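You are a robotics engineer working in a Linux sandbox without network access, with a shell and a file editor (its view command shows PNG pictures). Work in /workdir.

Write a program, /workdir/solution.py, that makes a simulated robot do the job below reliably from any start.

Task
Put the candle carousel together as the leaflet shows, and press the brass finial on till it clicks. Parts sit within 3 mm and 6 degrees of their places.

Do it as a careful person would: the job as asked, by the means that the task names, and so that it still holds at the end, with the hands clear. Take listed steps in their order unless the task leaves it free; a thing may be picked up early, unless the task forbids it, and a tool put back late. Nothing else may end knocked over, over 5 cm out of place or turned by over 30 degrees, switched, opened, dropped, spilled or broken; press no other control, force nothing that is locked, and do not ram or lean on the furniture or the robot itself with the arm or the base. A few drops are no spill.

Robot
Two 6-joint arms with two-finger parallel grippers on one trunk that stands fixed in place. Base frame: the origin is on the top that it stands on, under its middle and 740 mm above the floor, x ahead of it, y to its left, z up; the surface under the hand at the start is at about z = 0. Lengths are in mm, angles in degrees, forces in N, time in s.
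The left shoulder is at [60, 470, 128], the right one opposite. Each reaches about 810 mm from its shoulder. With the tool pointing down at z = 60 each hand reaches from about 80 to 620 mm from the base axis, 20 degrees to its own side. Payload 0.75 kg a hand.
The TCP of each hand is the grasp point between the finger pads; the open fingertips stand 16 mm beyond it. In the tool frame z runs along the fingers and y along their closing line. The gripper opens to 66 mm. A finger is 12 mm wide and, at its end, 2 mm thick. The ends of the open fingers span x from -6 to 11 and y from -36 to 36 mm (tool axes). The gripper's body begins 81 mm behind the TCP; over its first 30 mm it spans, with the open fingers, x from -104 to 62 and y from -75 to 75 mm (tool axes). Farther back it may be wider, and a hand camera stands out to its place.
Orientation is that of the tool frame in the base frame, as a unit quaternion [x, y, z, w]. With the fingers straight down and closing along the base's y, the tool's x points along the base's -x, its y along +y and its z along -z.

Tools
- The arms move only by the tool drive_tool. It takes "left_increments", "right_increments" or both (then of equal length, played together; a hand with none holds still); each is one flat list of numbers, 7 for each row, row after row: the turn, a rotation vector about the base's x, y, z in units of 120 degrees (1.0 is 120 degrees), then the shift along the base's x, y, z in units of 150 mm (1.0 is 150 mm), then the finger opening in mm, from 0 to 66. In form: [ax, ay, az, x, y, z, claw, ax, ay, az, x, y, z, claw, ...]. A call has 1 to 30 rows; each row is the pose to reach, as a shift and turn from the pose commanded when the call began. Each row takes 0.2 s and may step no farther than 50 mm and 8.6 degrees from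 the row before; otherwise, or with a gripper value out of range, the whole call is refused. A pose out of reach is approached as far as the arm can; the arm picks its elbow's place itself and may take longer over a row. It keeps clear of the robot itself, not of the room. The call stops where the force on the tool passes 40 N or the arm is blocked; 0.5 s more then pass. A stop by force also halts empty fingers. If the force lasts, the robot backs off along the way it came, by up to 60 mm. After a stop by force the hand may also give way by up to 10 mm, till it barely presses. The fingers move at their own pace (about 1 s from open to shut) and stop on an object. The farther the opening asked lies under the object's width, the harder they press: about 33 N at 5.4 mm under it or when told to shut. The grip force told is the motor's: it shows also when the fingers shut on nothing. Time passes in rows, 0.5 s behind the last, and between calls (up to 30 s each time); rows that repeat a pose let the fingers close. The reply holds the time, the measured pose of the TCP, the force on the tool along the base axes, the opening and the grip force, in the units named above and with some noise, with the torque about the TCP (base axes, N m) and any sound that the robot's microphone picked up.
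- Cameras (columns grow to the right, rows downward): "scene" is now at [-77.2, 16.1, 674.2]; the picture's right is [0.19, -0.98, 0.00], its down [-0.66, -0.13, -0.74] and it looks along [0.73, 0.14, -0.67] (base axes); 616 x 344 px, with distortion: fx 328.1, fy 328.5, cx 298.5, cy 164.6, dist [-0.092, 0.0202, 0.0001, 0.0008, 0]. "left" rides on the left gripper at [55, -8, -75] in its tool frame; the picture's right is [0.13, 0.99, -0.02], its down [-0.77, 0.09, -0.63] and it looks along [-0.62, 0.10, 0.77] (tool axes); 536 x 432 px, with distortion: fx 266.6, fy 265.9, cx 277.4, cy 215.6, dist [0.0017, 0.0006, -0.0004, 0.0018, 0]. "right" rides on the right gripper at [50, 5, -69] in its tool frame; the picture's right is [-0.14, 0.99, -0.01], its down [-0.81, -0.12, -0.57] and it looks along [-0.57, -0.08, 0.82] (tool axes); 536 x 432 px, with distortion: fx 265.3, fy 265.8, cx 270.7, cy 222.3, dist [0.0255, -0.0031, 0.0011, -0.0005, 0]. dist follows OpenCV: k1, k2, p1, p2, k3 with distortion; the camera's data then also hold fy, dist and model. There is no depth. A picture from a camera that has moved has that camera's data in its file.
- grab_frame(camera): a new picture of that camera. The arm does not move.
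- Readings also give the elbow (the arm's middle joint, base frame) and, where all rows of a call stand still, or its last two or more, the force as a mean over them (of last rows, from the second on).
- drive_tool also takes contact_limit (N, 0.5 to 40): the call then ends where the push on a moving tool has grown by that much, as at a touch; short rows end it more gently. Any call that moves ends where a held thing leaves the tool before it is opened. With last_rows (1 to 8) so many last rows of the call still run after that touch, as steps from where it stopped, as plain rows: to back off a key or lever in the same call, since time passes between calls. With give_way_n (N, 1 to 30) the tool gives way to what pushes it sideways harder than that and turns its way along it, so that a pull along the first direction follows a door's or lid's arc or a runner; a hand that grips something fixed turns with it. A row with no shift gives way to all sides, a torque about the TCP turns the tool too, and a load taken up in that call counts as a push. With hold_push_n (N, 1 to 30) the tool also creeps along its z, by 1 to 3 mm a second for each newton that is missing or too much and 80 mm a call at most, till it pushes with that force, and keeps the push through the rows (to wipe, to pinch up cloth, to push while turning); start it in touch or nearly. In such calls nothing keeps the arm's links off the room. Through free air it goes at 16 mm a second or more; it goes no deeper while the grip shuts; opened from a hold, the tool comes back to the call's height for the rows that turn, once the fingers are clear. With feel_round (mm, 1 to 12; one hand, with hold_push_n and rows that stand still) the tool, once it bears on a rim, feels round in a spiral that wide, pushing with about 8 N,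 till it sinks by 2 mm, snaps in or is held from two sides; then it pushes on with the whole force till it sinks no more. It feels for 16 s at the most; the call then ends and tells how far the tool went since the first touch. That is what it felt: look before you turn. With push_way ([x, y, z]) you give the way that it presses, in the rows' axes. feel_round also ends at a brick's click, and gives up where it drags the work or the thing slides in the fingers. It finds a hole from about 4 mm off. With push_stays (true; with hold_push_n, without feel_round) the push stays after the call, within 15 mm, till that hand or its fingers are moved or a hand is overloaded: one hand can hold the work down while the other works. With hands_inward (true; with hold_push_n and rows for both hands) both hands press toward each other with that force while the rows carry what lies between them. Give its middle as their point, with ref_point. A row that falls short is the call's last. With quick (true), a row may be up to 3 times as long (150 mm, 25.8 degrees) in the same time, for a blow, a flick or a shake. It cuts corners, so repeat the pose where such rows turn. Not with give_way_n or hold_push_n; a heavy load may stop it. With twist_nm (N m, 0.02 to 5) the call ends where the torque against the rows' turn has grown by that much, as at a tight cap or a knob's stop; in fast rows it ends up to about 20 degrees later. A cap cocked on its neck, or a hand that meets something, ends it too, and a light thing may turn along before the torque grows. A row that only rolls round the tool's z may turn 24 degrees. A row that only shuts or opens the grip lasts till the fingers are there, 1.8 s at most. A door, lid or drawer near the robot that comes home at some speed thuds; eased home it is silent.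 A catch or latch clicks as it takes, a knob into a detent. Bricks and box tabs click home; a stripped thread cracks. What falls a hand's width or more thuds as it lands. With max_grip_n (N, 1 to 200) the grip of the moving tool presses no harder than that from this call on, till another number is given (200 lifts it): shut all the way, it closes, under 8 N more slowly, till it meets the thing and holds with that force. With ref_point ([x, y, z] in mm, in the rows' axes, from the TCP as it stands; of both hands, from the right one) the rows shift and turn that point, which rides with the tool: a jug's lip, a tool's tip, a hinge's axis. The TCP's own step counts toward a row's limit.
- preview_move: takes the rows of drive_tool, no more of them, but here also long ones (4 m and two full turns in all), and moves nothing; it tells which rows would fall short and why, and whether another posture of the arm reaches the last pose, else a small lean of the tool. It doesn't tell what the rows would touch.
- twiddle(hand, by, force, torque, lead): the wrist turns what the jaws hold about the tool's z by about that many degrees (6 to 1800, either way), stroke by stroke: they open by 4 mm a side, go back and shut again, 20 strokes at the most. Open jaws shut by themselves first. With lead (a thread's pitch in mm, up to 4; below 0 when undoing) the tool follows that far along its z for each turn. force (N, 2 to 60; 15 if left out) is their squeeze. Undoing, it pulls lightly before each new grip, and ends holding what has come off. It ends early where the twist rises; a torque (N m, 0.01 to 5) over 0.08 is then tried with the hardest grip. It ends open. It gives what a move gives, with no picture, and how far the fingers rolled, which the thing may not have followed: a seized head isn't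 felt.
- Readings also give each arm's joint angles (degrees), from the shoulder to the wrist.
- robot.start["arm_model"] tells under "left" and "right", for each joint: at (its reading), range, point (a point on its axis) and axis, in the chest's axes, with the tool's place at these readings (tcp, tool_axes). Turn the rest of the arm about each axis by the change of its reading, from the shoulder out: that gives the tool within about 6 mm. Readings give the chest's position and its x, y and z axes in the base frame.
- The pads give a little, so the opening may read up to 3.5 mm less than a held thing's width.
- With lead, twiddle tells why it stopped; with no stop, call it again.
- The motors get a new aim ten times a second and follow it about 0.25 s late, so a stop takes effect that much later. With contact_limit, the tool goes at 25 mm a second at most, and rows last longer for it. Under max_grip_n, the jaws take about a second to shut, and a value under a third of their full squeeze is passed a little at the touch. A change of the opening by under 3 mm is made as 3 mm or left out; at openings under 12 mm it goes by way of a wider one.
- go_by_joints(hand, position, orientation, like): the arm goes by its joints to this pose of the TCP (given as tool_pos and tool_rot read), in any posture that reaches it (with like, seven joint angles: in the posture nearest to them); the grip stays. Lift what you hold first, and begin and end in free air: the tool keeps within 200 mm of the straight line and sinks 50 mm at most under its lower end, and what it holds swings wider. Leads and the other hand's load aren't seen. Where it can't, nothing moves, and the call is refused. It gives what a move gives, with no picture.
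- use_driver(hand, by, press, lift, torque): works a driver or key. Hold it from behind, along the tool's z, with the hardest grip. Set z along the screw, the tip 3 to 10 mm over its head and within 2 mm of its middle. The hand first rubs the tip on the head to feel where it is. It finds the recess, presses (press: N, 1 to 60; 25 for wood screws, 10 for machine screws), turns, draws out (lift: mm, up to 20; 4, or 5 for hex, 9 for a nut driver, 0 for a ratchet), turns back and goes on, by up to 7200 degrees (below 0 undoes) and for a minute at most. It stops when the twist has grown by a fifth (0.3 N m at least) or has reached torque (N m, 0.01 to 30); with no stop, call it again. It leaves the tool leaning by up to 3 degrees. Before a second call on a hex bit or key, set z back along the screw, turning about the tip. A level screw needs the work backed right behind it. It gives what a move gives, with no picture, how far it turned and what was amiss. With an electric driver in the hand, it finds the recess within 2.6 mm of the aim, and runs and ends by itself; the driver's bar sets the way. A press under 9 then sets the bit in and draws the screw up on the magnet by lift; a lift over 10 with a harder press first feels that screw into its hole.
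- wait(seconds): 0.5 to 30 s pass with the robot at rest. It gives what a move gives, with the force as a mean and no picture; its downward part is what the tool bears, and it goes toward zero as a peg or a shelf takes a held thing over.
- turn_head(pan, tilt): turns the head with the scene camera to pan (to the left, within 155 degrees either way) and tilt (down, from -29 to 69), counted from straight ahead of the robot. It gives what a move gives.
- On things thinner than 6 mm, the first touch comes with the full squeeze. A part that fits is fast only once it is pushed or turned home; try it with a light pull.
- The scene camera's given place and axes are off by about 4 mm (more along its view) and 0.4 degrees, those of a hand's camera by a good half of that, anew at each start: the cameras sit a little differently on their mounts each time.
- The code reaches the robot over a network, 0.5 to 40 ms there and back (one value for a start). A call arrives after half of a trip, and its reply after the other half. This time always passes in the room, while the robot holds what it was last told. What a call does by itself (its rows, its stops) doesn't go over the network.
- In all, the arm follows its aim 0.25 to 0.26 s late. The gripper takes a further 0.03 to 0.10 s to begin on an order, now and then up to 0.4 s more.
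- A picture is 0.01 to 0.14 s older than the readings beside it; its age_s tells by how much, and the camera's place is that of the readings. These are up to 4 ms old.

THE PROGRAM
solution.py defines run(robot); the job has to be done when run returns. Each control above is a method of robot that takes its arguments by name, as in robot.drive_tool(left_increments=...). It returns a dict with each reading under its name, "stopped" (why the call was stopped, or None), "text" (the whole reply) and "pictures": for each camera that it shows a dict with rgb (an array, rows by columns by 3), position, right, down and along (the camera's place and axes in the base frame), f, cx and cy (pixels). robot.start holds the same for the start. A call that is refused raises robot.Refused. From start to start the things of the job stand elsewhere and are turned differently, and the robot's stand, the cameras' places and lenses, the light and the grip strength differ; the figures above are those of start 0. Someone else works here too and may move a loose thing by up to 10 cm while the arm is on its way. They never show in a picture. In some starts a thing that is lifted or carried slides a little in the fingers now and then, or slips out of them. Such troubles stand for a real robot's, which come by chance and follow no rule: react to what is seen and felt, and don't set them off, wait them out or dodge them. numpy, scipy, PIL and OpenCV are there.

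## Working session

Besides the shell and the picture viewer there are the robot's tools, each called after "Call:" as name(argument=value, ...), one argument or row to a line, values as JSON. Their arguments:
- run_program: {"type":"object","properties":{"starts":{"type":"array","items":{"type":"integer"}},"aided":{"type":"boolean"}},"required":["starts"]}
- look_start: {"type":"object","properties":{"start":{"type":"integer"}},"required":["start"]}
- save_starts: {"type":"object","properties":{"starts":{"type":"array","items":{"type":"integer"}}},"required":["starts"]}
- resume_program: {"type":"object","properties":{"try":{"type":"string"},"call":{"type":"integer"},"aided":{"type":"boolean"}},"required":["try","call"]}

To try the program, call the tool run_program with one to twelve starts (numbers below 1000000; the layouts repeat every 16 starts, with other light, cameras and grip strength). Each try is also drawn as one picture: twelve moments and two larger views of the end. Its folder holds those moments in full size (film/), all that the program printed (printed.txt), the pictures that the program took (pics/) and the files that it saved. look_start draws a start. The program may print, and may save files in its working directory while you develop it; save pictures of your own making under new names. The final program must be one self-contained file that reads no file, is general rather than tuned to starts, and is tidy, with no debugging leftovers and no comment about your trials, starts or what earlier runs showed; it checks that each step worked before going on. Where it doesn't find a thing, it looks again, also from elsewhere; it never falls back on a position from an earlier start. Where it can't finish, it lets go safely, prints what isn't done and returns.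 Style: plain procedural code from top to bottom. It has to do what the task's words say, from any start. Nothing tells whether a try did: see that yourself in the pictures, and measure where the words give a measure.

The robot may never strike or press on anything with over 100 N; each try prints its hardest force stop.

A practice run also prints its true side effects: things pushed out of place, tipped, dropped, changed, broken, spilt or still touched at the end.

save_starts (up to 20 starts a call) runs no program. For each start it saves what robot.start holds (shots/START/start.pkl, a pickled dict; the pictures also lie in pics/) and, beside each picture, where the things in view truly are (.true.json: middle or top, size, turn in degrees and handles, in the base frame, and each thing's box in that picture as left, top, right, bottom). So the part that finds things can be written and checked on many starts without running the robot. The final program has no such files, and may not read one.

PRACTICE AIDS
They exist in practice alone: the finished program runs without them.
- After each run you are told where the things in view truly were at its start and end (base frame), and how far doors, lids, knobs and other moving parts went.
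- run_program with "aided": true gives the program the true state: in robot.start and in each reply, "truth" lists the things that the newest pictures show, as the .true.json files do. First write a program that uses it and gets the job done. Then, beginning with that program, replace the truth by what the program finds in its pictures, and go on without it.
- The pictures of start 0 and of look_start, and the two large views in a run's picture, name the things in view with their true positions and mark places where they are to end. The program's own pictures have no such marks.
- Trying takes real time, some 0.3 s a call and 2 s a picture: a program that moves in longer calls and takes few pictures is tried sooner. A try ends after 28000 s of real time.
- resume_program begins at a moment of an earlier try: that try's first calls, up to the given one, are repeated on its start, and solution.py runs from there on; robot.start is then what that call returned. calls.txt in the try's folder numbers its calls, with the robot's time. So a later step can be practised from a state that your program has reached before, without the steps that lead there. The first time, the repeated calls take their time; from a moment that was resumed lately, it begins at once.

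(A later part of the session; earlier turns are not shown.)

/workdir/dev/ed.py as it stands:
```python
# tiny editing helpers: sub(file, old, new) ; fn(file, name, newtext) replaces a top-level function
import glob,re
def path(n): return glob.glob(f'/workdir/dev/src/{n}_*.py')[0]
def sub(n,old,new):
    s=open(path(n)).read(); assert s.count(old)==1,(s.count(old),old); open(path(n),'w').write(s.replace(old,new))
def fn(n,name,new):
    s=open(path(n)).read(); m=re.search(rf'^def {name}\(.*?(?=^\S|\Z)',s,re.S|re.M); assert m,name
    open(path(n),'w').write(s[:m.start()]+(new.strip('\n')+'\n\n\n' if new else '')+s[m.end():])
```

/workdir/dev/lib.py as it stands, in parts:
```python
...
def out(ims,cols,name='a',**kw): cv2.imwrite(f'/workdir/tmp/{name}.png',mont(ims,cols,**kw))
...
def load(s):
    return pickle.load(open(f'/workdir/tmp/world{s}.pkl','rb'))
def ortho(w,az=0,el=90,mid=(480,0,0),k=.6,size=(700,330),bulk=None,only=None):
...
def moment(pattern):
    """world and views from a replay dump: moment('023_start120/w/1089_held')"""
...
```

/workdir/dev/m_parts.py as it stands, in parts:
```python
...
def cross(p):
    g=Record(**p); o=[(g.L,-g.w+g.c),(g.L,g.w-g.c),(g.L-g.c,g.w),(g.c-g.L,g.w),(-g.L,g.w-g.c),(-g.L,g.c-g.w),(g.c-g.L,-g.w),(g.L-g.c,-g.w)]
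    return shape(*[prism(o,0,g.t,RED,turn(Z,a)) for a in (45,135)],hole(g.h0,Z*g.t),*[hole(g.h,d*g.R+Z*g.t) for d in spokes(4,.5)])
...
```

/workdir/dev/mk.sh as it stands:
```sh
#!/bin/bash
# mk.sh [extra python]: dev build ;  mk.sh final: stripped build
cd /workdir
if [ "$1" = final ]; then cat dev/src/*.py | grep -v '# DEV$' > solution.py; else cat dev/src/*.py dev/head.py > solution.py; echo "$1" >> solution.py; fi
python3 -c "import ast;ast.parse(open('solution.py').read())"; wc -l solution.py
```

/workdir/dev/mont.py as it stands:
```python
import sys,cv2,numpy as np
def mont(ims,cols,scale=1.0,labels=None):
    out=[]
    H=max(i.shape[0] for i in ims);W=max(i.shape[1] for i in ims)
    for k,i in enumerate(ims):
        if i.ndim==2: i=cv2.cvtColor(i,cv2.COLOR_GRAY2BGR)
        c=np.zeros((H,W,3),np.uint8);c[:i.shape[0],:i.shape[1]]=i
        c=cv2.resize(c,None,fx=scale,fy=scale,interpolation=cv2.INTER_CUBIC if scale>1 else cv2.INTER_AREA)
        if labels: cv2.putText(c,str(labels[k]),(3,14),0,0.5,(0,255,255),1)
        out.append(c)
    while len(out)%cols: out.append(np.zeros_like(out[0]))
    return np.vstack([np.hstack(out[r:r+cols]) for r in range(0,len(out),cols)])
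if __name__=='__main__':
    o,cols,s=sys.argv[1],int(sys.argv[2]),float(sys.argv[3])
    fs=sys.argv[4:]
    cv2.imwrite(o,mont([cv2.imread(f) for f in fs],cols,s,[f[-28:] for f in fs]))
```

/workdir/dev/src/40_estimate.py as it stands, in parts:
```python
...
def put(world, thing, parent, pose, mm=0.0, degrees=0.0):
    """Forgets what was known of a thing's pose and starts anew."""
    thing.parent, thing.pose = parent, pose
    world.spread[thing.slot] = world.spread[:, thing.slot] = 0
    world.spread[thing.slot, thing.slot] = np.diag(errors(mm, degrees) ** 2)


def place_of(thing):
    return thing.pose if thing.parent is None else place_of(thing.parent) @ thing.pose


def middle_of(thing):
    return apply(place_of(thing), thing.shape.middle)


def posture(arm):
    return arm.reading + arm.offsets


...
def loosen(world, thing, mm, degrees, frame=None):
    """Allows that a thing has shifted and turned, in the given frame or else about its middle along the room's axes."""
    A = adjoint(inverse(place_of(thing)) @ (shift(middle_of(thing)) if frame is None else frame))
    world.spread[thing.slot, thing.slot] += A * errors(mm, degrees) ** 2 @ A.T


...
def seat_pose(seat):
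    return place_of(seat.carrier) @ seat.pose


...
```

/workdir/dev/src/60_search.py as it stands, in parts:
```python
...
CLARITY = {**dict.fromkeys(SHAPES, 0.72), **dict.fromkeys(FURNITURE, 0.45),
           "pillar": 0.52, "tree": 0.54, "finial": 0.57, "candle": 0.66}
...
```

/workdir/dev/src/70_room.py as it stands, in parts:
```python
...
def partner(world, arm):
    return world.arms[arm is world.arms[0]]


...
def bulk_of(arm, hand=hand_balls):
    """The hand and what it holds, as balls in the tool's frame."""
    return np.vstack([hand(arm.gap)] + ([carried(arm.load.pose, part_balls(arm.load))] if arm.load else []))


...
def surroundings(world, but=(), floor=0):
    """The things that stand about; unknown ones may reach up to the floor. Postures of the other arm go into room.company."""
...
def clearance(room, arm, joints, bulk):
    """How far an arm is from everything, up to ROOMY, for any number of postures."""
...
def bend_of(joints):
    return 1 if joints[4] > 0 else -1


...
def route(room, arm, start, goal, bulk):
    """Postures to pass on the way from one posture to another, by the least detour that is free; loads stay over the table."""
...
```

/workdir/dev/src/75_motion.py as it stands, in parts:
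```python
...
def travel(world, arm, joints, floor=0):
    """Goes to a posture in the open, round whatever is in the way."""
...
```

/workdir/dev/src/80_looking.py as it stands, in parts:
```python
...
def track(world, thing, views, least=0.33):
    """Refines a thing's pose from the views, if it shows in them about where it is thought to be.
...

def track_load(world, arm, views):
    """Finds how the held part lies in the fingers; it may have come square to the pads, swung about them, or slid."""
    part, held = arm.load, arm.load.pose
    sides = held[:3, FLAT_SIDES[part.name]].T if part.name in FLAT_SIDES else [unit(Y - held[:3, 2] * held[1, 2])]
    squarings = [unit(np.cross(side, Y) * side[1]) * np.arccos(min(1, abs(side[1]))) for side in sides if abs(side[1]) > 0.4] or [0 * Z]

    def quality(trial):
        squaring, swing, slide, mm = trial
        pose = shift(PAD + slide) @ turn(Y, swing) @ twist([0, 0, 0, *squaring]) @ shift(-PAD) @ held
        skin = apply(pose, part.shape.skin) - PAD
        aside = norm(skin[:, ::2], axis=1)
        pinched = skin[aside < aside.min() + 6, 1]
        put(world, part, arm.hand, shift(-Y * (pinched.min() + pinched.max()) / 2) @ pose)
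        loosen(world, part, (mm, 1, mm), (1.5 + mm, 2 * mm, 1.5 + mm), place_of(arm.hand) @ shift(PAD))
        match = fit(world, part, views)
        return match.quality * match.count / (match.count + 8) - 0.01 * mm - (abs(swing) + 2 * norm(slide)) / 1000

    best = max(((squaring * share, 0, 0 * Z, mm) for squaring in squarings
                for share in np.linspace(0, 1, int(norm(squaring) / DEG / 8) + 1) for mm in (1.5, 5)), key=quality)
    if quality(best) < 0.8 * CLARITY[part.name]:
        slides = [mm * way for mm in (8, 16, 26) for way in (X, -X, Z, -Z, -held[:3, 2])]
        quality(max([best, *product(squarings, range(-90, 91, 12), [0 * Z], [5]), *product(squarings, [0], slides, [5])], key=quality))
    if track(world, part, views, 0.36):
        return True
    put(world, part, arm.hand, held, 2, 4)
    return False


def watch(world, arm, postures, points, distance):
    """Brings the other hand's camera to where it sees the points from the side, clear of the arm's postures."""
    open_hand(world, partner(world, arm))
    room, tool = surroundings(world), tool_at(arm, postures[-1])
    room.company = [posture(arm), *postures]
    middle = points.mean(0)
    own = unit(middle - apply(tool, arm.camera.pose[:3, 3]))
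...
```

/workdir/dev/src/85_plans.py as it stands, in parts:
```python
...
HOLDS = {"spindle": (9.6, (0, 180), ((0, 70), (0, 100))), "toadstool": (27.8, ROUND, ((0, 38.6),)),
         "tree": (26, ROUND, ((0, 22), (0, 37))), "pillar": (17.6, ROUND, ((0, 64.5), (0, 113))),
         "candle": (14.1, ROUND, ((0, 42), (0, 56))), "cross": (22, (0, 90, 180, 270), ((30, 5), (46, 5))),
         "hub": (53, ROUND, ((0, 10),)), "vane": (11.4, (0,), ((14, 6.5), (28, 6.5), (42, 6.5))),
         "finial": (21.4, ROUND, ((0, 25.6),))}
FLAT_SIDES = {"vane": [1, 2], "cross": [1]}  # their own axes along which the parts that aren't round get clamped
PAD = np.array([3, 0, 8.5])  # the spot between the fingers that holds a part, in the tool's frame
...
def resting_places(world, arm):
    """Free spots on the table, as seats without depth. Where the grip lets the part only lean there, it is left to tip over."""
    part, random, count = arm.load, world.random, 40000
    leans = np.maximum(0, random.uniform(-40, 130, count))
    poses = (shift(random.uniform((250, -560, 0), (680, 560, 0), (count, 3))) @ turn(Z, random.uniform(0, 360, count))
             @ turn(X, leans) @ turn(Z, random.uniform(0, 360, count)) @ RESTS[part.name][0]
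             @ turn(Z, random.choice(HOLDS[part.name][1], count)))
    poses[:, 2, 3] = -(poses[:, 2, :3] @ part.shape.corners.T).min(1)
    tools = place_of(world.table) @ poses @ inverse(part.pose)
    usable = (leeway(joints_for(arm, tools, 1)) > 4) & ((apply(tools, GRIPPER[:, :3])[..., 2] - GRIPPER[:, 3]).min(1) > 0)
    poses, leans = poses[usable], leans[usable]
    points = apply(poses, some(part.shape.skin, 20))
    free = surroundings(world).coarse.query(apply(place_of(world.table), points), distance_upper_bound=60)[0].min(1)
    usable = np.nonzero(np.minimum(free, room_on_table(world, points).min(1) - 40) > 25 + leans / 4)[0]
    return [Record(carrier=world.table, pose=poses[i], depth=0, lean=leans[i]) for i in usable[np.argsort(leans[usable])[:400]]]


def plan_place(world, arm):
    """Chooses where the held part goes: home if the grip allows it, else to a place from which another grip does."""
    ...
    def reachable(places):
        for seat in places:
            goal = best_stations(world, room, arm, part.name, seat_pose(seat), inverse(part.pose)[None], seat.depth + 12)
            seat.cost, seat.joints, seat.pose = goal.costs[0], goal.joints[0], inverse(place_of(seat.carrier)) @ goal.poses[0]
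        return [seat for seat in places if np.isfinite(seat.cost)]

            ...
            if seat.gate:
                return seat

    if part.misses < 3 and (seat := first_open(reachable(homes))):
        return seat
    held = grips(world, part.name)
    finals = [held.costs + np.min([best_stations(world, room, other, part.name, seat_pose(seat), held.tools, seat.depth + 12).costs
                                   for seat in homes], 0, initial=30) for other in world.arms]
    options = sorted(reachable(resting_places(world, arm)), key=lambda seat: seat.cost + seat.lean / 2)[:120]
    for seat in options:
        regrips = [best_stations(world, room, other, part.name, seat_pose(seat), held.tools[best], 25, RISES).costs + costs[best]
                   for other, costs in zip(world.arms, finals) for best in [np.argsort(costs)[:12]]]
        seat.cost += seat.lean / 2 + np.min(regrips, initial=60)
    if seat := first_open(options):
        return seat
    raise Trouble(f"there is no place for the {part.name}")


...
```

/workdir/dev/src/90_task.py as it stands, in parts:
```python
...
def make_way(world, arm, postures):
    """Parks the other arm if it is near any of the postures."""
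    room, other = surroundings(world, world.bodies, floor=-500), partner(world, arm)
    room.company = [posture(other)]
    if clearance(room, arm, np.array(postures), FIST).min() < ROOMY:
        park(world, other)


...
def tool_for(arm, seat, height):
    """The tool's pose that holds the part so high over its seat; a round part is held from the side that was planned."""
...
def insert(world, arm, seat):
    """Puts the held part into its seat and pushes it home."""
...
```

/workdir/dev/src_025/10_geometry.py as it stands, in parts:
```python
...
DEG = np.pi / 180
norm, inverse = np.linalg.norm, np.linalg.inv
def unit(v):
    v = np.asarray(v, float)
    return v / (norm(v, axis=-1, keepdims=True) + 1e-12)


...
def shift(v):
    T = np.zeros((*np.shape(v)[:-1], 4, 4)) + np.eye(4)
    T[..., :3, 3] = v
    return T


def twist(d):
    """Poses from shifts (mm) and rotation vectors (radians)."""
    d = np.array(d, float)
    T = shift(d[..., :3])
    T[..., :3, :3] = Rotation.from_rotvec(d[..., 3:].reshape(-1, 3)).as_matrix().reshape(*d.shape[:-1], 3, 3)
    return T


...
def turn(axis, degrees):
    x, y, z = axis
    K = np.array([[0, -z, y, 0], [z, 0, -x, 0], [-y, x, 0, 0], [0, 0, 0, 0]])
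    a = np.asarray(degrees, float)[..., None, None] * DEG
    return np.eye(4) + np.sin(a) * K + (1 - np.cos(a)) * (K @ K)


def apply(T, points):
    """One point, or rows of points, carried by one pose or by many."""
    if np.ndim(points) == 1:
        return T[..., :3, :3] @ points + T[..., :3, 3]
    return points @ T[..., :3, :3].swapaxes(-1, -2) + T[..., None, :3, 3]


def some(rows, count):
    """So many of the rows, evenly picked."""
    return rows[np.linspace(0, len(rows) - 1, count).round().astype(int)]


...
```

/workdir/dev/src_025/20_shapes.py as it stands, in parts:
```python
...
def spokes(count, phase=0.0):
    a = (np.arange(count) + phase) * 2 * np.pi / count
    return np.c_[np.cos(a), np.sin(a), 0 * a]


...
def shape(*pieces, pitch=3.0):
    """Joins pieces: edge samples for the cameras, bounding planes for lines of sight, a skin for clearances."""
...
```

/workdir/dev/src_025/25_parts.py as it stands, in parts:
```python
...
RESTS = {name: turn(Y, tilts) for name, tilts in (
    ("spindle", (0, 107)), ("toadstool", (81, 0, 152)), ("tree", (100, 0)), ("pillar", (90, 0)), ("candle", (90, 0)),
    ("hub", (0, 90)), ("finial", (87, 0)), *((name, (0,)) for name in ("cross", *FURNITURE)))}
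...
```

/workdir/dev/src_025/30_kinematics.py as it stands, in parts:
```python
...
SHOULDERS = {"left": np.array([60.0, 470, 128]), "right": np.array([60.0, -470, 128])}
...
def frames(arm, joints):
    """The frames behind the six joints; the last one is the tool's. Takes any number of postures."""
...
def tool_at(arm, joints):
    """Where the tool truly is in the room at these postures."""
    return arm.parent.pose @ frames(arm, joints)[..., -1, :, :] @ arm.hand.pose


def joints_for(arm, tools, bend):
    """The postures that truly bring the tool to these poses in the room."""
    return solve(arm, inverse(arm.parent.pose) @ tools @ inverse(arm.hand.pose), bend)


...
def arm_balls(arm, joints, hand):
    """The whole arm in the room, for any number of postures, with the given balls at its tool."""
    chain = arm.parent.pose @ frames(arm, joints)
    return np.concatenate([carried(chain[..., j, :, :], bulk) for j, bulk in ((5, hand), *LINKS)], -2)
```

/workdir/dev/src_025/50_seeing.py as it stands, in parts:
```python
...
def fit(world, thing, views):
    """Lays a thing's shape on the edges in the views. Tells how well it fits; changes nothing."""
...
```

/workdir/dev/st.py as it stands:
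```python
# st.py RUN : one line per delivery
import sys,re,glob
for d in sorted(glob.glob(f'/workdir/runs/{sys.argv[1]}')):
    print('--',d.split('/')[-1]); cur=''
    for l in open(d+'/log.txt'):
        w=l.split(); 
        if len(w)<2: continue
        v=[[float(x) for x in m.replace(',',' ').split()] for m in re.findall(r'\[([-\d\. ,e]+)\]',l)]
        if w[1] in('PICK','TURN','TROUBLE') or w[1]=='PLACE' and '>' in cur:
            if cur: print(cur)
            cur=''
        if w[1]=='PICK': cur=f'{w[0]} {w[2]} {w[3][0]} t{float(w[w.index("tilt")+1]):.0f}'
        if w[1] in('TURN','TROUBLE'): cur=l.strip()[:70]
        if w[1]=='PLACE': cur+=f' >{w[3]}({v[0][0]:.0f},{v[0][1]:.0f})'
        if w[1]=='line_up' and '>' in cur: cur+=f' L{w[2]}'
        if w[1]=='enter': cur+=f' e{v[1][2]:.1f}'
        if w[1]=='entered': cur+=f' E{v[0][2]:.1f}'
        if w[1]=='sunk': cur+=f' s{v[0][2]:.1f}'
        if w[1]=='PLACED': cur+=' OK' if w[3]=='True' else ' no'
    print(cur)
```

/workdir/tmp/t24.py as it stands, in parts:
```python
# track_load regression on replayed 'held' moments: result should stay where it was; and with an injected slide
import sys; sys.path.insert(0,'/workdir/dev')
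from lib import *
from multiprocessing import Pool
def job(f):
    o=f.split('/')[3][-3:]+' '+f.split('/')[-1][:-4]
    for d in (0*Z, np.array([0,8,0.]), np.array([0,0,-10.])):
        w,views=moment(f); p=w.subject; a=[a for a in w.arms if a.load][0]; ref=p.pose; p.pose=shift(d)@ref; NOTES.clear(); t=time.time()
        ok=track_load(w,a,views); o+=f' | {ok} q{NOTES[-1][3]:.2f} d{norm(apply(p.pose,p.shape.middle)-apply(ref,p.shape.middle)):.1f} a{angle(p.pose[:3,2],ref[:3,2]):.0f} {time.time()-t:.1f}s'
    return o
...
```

```bash
cd /workdir && sed -n '/^def showing/,$p' dev/src/50_seeing.py
```

```text
def showing(world, view, thing, most=400):
    """The thing's edge samples that should show in a view, about three pixels apart."""
    form, T, camera = thing.shape, place_of(thing), place_of(view)
    M = inverse(camera) @ T
    eye = inverse(M)[:3, 3]
    picks = outline(form, eye)[0]
    pixels = project(view, apply(M, form.point[picks]))
    lengths = norm(project(view, apply(M, form.point[picks] + form.along[picks])) - pixels, axis=1)
    steps = np.minimum(lengths / 3, 1) * in_picture(view, pixels)
    picks = picks[np.diff(np.floor(np.cumsum(steps * min(1, most / (steps.sum() + 1))) + 1e-6), prepend=0) > 0]
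    points = form.point[picks] + 0.15 * (form.first[picks] + form.second[picks])
    if thing.name == "fingers":
        return picks
    return picks[~(hidden(form, eye, points) | behind_balls(view.robot, apply(M, points))
                   | behind_things(world, camera[:3, 3], apply(T, points), [thing]))]


def imaged(view, form, M, picks):
    """Pixels and tangents of edge samples, and how the pixels follow a shift, a turn and growth of the shape."""
    points = form.point[picks]
    pixels = project(view, apply(M, points))
    D = np.stack([project(view, apply(M, points + way * 0.01)) - pixels for way in np.eye(3)], -1) * 100
    J = np.concatenate([D, np.cross(points[:, None], D), D @ points[..., None]], 2)
    return pixels, (D @ form.along[picks, :, None])[..., 0], J


def match_edges(view, form, M, picks, reach):
    """For each sample: how far off the picture's edge lies, how clear it is, and what moves the sample toward it."""
    pixels, tangents, J = imaged(view, form, M, picks)
    along = unit(tangents)
    across = along[:, ::-1] * [1, -1]
    across *= np.sign(np.einsum("ni,nij,nj->n", across, J[..., :3], form.outward[picks]) + 1e-9)[:, None]
    ticks = np.arange(-reach - 1, reach + 1.01, 0.5)
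    spots = pixels[:, None] + across[:, None] * ticks[:, None]
    profile = sum(read_at(view.light, spots + along[:, None] * k, cv2.INTER_CUBIC) for k in (-1.2, 0, 1.2))
    slope = profile[:, 2:] - profile[:, :-2]
    step = norm(slope, axis=2) * np.where((form.kind[picks, None] == HOLE) & (slope[..., 0] < 0), 0.4, 1)
    clarity = np.maximum(0, (read_at(grain(view, 0), spots[:, 2:-2]) * doubled(along)[:, None]).sum(2))
    clarity *= (step[:, 1:-1] >= step[:, :-2]) & (step[:, 1:-1] > step[:, 2:])
    best, rows = (clarity * np.exp(-0.75 * (ticks[2:-2] / reach) ** 2)).argmax(1), np.arange(len(picks))
    a, b, c = (step[rows, best + k] for k in range(3))
    off = ticks[best + 2] + 0.25 * np.clip((a - c) / np.minimum(a - 2 * b + c, -1e-6), -1, 1)
    return off, clarity[rows, best], np.c_[np.einsum("ni,nij->nj", across, J), np.ones(len(picks))]


def nudged(M, d):
    return M @ twist(d[:6]) @ np.diag([1 + d[6]] * 3 + [1])


def rough_fit(world, form, sights, root):
    """Searches the whole range of doubt for the errors that lay the shape on edges."""
    flows = []
    for sight, rows in zip(sights, root):
        picks = some(sight.picks, min(150, len(sight.picks)))
        pixels, tangents, J = imaged(sight.view, form, sight.M, picks)
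        flows.append((sight.view, pixels, doubled(tangents), J @ rows[:7]))
    flow = np.vstack([f[3].reshape(-1, root.shape[2]) for f in flows])
    power, ways = np.linalg.eigh(flow.T @ flow * 2 / len(flow))
    swing, ways = np.sqrt(power[power > 0.1]), ways[:, power > 0.1]
    if swing.max(initial=0) < 1.5:
        return []
    tries = np.vstack([0 * swing, world.random.normal(size=(int(min(4000, 150 * swing.max())), len(swing)))])
    for sigma in (s for s in (6, 6, 3, 3, 3, 1.5, 1.5, 1.5) if s <= max(1.5, swing.max() / 2)):
        errs = tries @ ways.T
        score = sum((read_at(grain(view, sigma), pixels + (J @ errs.T).transpose(2, 0, 1)) * normals).sum((1, 2))
                    for view, pixels, normals, J in flows) * 2 / len(flow) - 0.004 * (errs ** 2).sum(1)
        best = tries[np.argsort(-score)[:20]]
        scatter = world.random.normal(size=(400, len(swing))) * np.minimum(0.5, 0.5 * sigma / swing)
        tries = np.vstack([best, np.repeat(best, 20, 0) + scatter])
    return [ways @ best[0]]


def fine_fit(form, sights, root, z):
    """Draws the shape onto the nearest edges, from the given errors on."""
    for reach in (4, 3, 2, 2):
        found = [match_edges(s.view, form, nudged(s.M, rows @ z), s.picks, reach) for s, rows in zip(sights, root)]
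        J = np.vstack([f[2] @ rows for f, rows in zip(found, root)])
        wanted, clarity = np.hstack([f[0] for f in found]) + J @ z, np.hstack([f[1] for f in found])
        for _ in range(4):
            weight = 2 * clarity / (1 + ((wanted - J @ z) * 4 / reach) ** 2)
            firmness = J.T @ (J * weight[:, None]) + np.eye(len(z))
            z = np.linalg.solve(firmness, J.T @ (weight * wanted))
    hits = clarity * (abs(wanted - J @ z) < 0.9)
    return Record(quality=hits.mean(), count=len(hits), errors=z, firmness=firmness)


def fit(world, thing, views):
    """Lays a thing's shape on the edges in the views. Tells how well it fits; changes nothing."""
    form, T = thing.shape, place_of(thing)
    sights = [Record(view=view, picks=showing(world, view, thing), M=inverse(place_of(view)) @ T) for view in views]
    sights = [sight for sight in sights if len(sight.picks) >= 8]
    if not sights:
        return Record(quality=0.0, count=0)
    H = np.zeros((len(sights), 8, len(world.spread)))
    H[:, :6] = [adjoint(inverse(T)) @ (leverage(world, thing) - leverage(world, sight.view)) for sight in sights]
    H[:, 6, 0] = thing.name not in FIXED_SIZE
    H = H.reshape(-1, len(world.spread))
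    misfit = [*errors(0.8, 0.3), 0.02, 0.3] if thing.name in FURNITURE[1:] else [*errors(0.12, 0.1), 0.003, 0.2]
    S = H @ world.spread @ H.T + np.diag(np.tile(misfit, len(sights)) ** 2)
    root = np.linalg.cholesky(S)
    parts = root.reshape(len(sights), 8, -1)
    starts = [np.zeros(len(S))] + rough_fit(world, form, sights, parts)
    best = max((fine_fit(form, sights, parts, z) for z in starts), key=lambda f: f.quality - 0.002 * f.errors @ f.errors)
    best.gain = np.linalg.solve(root, H @ world.spread).T
    return best


def adopt(world, match):
    """Takes a fit into the filter."""
    world.spread -= match.gain @ (np.eye(len(match.errors)) - inverse(match.firmness)) @ match.gain.T
    world.spread = (world.spread + world.spread.T) / 2
    correct(world, match.gain @ match.errors)
```

```bash
cd /workdir && cat > tmp/e7.py <<'E'
import sys; sys.path.insert(0,'dev')
from ed import *
fn(80,'track_load','''
def track_load(world, arm, views):
    """Finds how the held part lies between the pads; it may have come square to them, swung about them, or slid."""
    part, held = arm.load, arm.load.pose
    sides = held[:3, FLAT_SIDES[part.name]].T if part.name in FLAT_SIDES else [unit(Y - held[:3, 2] * held[1, 2])]
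    squarings = [unit(np.cross(side, Y) * side[1]) * np.arccos(min(1, abs(side[1])))
                 for side in sides if abs(side[1]) > 0.4] or [0 * Z]

    def assume(pose, mm):
        put(world, part, arm.hand, pose)
        loosen(world, part, (mm, 1, mm), (1.5 + mm, 2 * mm, 1.5 + mm), place_of(arm.hand) @ shift(PAD))

    def trial(squaring, swing=0, slide=0 * Z, mm=5):
        pose = shift(PAD + slide) @ turn(Y, swing) @ twist([0, 0, 0, *squaring]) @ shift(-PAD) @ held
        skin = apply(pose, part.shape.skin) - PAD
        aside = norm(skin[:, ::2], axis=1)
        pinched = skin[aside < aside.min() + 4, 1]
        assume(shift(-Y * (pinched.min() + pinched.max()) / 2) @ pose, mm)
        match = fit(world, part, views)
        return Record(merit=match.quality * match.count / (match.count + 8) - 0.01 * mm - (abs(swing) + 2 * norm(slide)) / 1000,
                      pose=part.pose @ twist(match.gain[part.slot] @ match.errors) if match.count else held)

    trials = [trial(squaring * share, mm=mm) for squaring in squarings
              for share in np.linspace(0, 1, int(norm(squaring) / DEG / 8) + 1) for mm in (1.5, 5)]
    if max(each.merit for each in trials) < 0.8 * CLARITY[part.name]:
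        for squaring in squarings:
            trials += [trial(squaring, swing) for swing in range(-90, 91, 12)]
            trials += [trial(squaring, 0, mm * way) for mm in (8, 16, 26) for way in (X, -X, Z, -Z, -held[:3, 2])]
    assume(max(trials, key=lambda each: each.merit).pose, 1.5)
    if track(world, part, views, 0.36):
        return True
    assume(held, 2)
    return False
''')
E
python3 tmp/e7.py; timeout 550 python3 tmp/t24.py 120 122 123 125 126 > tmp/o.txt; wc -l tmp/o.txt; grep -E "False| d([2-9]|[1-9][0-9])\.| a([5-9]|[1-9][0-9]+) " tmp/o.txt
```

```text
130 tmp/o.txt
120 0965_held_vane | True q0.61 d0.3 a0 0.9s | True q0.53 d8.9 a9 0.8s | True q0.60 d0.9 a0 0.8s
120 1089_held_vane | True q0.63 d1.4 a180 0.8s | True q0.63 d1.4 a180 0.8s | True q0.63 d1.3 a180 0.9s
120 1120_held_vane | True q0.71 d1.5 a180 0.9s | True q0.70 d1.5 a180 0.9s | True q0.72 d1.6 a180 0.9s
120 1142_held_vane | True q0.68 d1.1 a180 0.1s | True q0.68 d1.1 a180 0.1s | True q0.68 d1.1 a180 0.9s
120 1159_held_vane | True q0.68 d1.1 a179 0.9s | True q0.68 d1.1 a179 0.9s | True q0.66 d1.6 a180 0.9s
120 1177_held_vane | True q0.73 d0.6 a179 0.1s | True q0.73 d0.6 a179 0.1s | True q0.72 d0.6 a179 0.9s
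120 1318_held_vane | True q0.53 d1.4 a7 0.8s | True q0.53 d1.4 a7 0.8s | True q0.54 d1.6 a7 0.7s
120 1348_held_vane | True q0.72 d1.2 a1 0.1s | True q0.72 d1.2 a1 0.1s | True q0.67 d1.7 a174 0.8s
122 0812_held_vane | True q0.70 d26.9 a7 0.8s | True q0.70 d26.6 a7 0.9s | True q0.70 d26.9 a7 0.9s
122 1224_held_finial | True q0.74 d0.9 a4 0.0s | True q0.74 d0.9 a4 0.0s | True q0.74 d1.7 a10 0.0s
123 0609_held_candle | True q0.80 d0.1 a0 0.1s | True q0.80 d0.1 a0 0.1s | True q0.72 d2.4 a3 0.1s
123 0796_held_vane | True q0.63 d1.2 a1 0.9s | True q0.63 d1.3 a1 0.8s | True q0.60 d2.0 a1 0.9s
123 0867_held_vane | True q0.65 d0.8 a0 0.9s | True q0.64 d0.8 a0 0.8s | True q0.66 d4.8 a4 0.8s
123 1030_held_vane | True q0.64 d0.8 a179 0.9s | True q0.64 d0.8 a179 0.9s | True q0.65 d1.7 a177 1.0s
123 1075_held_vane | True q0.81 d5.0 a1 1.0s | True q0.81 d5.0 a1 1.0s | True q0.80 d4.9 a1 1.0s
123 1096_held_vane | True q0.67 d2.1 a1 0.1s | True q0.67 d2.1 a1 0.1s | True q0.71 d2.2 a2 0.1s
```

```bash
cd /workdir && cat > tmp/t25.py <<'E'
# watch + route on replayed 'held' moments
import sys; sys.path.insert(0,'/workdir/dev')
import lib
from lib import *
from multiprocessing import Pool
lib.open_hand=lambda *a:None; lib.back_out=lambda *a:None
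S=[]
def sw(w,a,j): a.reading=j-a.offsets; a.pose=frames(a,j)[-1]; S.append(f'{a.name[0]}{tool_at(a,j)[:3,3].round().astype(int)}')
lib.swing=sw
def job(f):
    w,views=moment(f); part=w.subject; a=[a for a in w.arms if a.load][0]; S.clear(); t=time.time(); o=f.split('/')[-1][:-4]
    try:
        seat=plan_place(w,a)
        if seat.depth:
            hover = joints_for(a, tool_for(a, seat, seat.depth + 5), bend_of(seat.joints))
            points = apply(seat_pose(seat) @ shift(Z * (seat.depth + 5)), np.vstack([some(part.shape.skin, 30), spokes(30) * 9]))
            watch(w, a, [seat.gate.joints, seat.joints, hover], points, 170); o+=f' dist {norm(place_of(partner(w,a).camera)[:3,3]-points.mean(0)):.0f}'
        else: make_way(w,a,[seat.gate.joints,seat.joints])
        travel(w,a,seat.gate.joints)
    except Trouble as e: o+=f' !!{e}'
    return o+' '+' '.join(S)+f' {time.time()-t:.0f}s'
F=[f for s in sys.argv[2:] for f in sorted(glob.glob(f'/workdir/runs/023_start{s}/w/*held_{sys.argv[1]}.pkl'))]
for r in Pool(2).imap(job,F): print(r,flush=True)
E
timeout 550 python3 tmp/t25.py '*' 122; timeout 300 python3 tmp/t25.py cross 120 123 124 125 126
```

```text
0086_held_spindle dist 217 l[451  55 105] r[ 537 -256  236] r[457 -65 146] 3s
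0121_held_tree dist 211 r[ 479 -204   97] r[ 523 -144  126] l[581 187 161] l[484  -4 102] 2s
0183_held_toadstool dist 214 r[ 492 -142  143] l[439 221 123] l[404 -55 125] 2s
0218_held_pillar dist 207 l[374 -59 122] l[388 -55 110] r[ 482 -421  225] r[ 481 -142  123] 3s
0254_held_pillar dist 218 l[374  12 150] l[451 109 147] r[ 453 -382  259] r[ 354 -117  356] r[425  -8 146] 6s
0298_held_pillar dist 204 l[390  47  80] r[ 375 -331  164] r[ 372 -302  291] r[379 -89 139] 4s
0338_held_pillar dist 206 l[460  90 108] l[502  63  98] r[ 490 -171  213] 1s
0375_held_candle dist 233 l[391  91 209] l[347 -14 121] r[ 409 -131  115] 3s
0423_held_candle dist 212 l[373 107 152] l[533   6 105] r[ 526 -424  135] r[ 529 -125  125] 2s
0484_held_candle dist 211 l[463  77 106] r[ 406 -245  342] r[ 339 -126  370] r[375 -20 135] 5s
0539_held_candle dist 218 r[ 362 -140   96] l[387 -15 118] 2s
0610_held_candle !!the right arm has no free way l[333 472 288] 30s
0632_held_candle r[ 374 -433   90] r[ 348 -499   58] 24s
0675_held_cross dist 189 l[402  41 184] r[ 515 -191  205] r[ 435 -105  217] 1s
0733_held_hub l[499 317 163] l[304 374  59] 4s
0763_held_hub dist 207 r[ 455 -168  217] l[371 326 195] l[452 -53 217] 2s
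0812_held_vane l[335 211 161] l[308 416  70] 3s
0858_held_vane dist 195 r[ 448 -138  185] r[ 474 -118  217] l[439   3 218] 1s
0921_held_vane dist 193 r[438 -63 224] r[ 469 -125  209] l[392 112 170] l[415   5 220] 1s
0984_held_vane dist 190 r[ 423 -128  206] l[388 127 133] l[415   5 220] 1s
1034_held_vane dist 202 r[ 445 -135  230] l[561 111 251] l[414   3 222] 1s
1097_held_vane l[333 426  55] 2s
1116_held_vane dist 217 r[ 409 -135  232] l[351 266 115] l[424  -8 221] 1s
1182_held_vane dist 227 r[ 387 -158  227] l[427 145 221] l[421  -8 216] 2s
1224_held_finial l[430 335 146] l[352 434  50] 16s
1242_held_finial dist 205 r[ 477 -162  239] l[400 -19 304] l[450 -52 231] 2s
0611_held_cross dist 216 l[474  82 226] r[ 384 -101  218] r[374 -27 206] 1s
0660_held_cross dist 195 l[468 131 195] r[405 -90 262] r[377  -5 213] 1s
0630_held_cross dist 208 l[508  82 251] r[ 536 -148  162] r[ 477 -111  216] r[388 -22 217] 2s
0701_held_cross dist 233 l[447 115 256] r[ 514 -131  187] r[406 -17 209] 1s
0698_held_cross dist 223 l[484  91 235] r[ 506 -193  197] r[384 -87 220] r[377 -19 217] 3s
```

```bash
cd /workdir && cat > tmp/t26.py <<'E'
import sys; sys.path.insert(0,'/workdir/dev')
import lib
from lib import *
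w,views=moment('023_start122/w/0610_held'); part=w.subject; a=[a for a in w.arms if a.load][0]
seat=plan_place(w,a); room=surroundings(w); b=partner(w,a); room.company=[np.array([0,-29,108,0,81,0.])]
print(posture(a),place_of(a.hand)[:3,3],seat.gate.joints,tool_at(a,seat.gate.joints)[:3,3],clearance(room,a,np.array([posture(a),seat.gate.joints]),bulk_of(a)))
print(clearance(room,a,np.linspace(posture(a),seat.gate.joints,15),bulk_of(a)))
for k in range(6):
    t=time.time()
    try: print([tool_at(a,j)[:3,3].round() for j in route(room,a,posture(a),seat.gate.joints,bulk_of(a))],time.time()-t)
    except Trouble as e: print(e,time.time()-t)
E
python3 tmp/t26.py
```

```text
[15.95 30.86 67.31  7.3  95.97 25.18] [ 494.34 -320.95  115.61] [ 87.68  48.83  62.15 -55.68  49.88  57.4 ] [216.22 159.31  47.29] [32.   14.29]
[ 32.    23.42  12.23   3.35  12.64  -1.8  -10.18 -10.71 -17.42 -20.14 -24.51 -29.52 -25.46 -22.96  14.29]
the right arm has no free way 5.833914518356323
the right arm has no free way 5.575381278991699
the right arm has no free way 5.916749954223633
the right arm has no free way 5.795932292938232
the right arm has no free way 5.794464826583862
the right arm has no free way 5.705275058746338
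```

```bash
cd /workdir && cat > tmp/e8.py <<'E'
import sys; sys.path.insert(0,'dev')
from ed import *
sub(85,"random.uniform((250, -560, 0), (680, 560, 0)","random.uniform((270, -560, 0), (680, 560, 0)")
sub(85,'''    options = sorted(reachable(resting_places(world, arm)), key=lambda seat: seat.cost + seat.lean / 2)[:120]
    for seat in options:
''','''    options = reachable(resting_places(world, arm))
    for seat in options:
        seat.cost += seat.lean / 2 + (norm(seat.pose[:3, 3] - middle_of(part)) / 250) ** 2
    options = sorted(options, key=lambda seat: seat.cost)[:120]
    for seat in options:
''')
sub(85,"seat.cost += seat.lean / 2 + np.min(regrips, initial=60)","seat.cost += np.min(regrips, initial=60)")
E
python3 tmp/e8.py; timeout 300 python3 tmp/t25.py candle 122 | tail -2; bash dev/mk.sh "" && cp -r dev/src dev/src_026
```

```text
0610_held_candle l[333 472 288] r[102  75 482] r[144 123  62] 30s
0632_held_candle r[ 402 -353  114] r[ 366 -499   58] 25s
2294 solution.py
```

```bash
cd /workdir && cat > tmp/t26.py <<'E'
import sys; sys.path.insert(0,'/workdir/dev')
import lib
from lib import *
w,views=moment('023_start122/w/0610_held'); part=w.subject; a=[a for a in w.arms if a.load][0]
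print(part.pose, part.misses)
seat=plan_place(w,a); print(seat.lean,seat.cost,seat.pose[:3,3])
b=arm_balls(a,seat.joints,bulk_of(a))
out([ortho(w,0,90,(380,0,0),.6,(760,420),b),ortho(w,180,10,(380,0,200),.6,(760,420),b)],2)
o=resting_places(w,a); print(len(o),[round(x.lean) for x in o[::10]])
E
python3 tmp/t26.py; python3 dev/st.py 023_start122 | grep -A3 "#5[0-9][0-9]" | tail -6
```

```text
[[  0.91   0.31   0.29 -13.23]
 [  0.32  -0.95   0.01  -0.47]
 [  0.28   0.09  -0.96  60.39]
 [  0.     0.     0.     1.  ]] 0
24.64241765392559 21.69948415388613 [288.66 201.27   5.44]
268 [12, 30, 37, 39, 44, 50, 52, 56, 59, 62, 66, 68, 72, 75, 78, 79, 83, 86, 88, 91, 96, 101, 107, 109, 111, 118, 126]
#525 candle l t30 >base(388,-16) L13 e-1.1 e-1.1 e-7.5 E-7.5 s0.5 OK
#575 TURN base 70.00 [-5.  5.] 9.83 [('left', array([-36.,  57.,  42.,
#598 candle r t18 >base(410,14)
#618 TROUBLE a pose is out of the right arm's reach >base(409,14) L8 e-2.9 e-3.8 E-3.6 s0.6 OK
#663 cross r t12 >base(453,-55) L3 e-1.9 e-3.9 E-4.0 L13 e-1.0 e-4.9 E-4.9 s1.2 s-0.0 OK
#725 hub l t168 >table(306,376)
```

View /workdir/tmp/a.png

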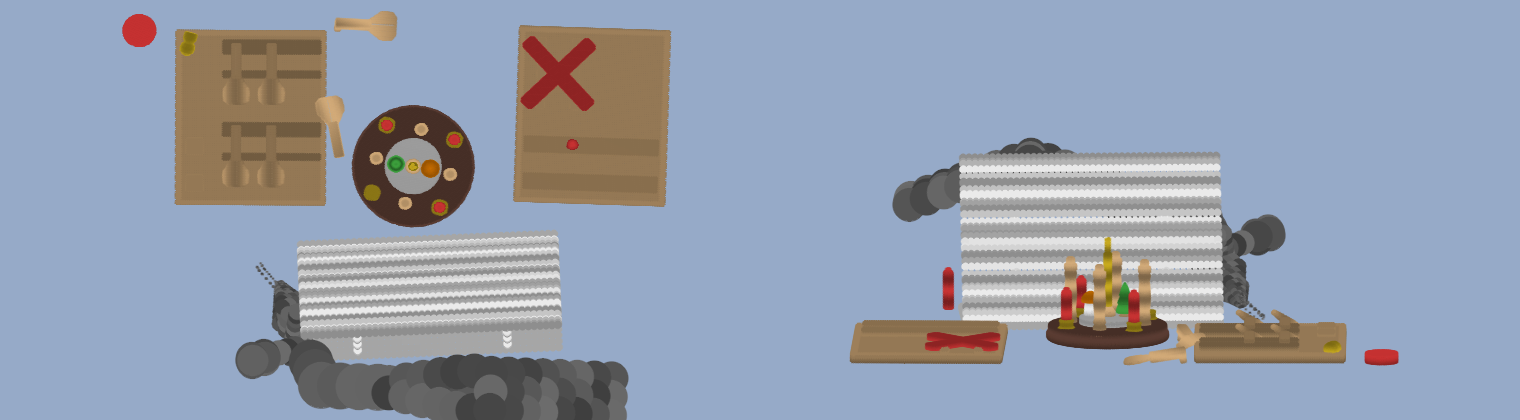

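```bash
cd /workdir && cat > tmp/e9.py <<'E'
import sys; sys.path.insert(0,'dev')
from ed import *
sub(85,'''    poses = (shift(random.uniform((270, -560, 0), (680, 560, 0), (count, 3))) @ turn(Z, random.uniform(0, 360, count))
             @ turn(X, leans) @ turn(Z, random.uniform(0, 360, count)) @ RESTS[part.name][0]
             @ turn(Z, random.choice(HOLDS[part.name][1], count)))
''','''    spots = random.uniform((270, -60, 0), (680, 560, 0), (count, 3)) * np.sign(SHOULDERS[arm.name])
    poses = (shift(spots) @ turn(Z, random.uniform(0, 360, count)) @ turn(X, leans) @ turn(Z, random.uniform(0, 360, count))
             @ RESTS[part.name][0] @ turn(Z, random.choice(HOLDS[part.name][1], count)))
''')
sub(85,"Free spots on the table, as seats without depth. Where the grip lets the part only lean there, it is left to tip over.","Free spots on the arm's side of the table, as seats without depth. A part that the grip lets only lean is left to tip over.")
E
python3 tmp/e9.py; python3 tmp/t26.py | tail -2;  bash dev/mk.sh "" && rm -r dev/src_026 && cp -r dev/src dev/src_026
```

```text
15.645551600201657 27.343217271521738 [ 284.98 -460.5     6.13]
400 [19, 25, 33, 36, 39, 41, 43, 45, 48, 50, 52, 55, 57, 59, 61, 62, 64, 67, 69, 72, 73, 75, 76, 77, 79, 80, 83, 86, 89, 91, 93, 94, 99, 102, 104, 107, 109, 111, 114, 116]
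2294 solution.py
```

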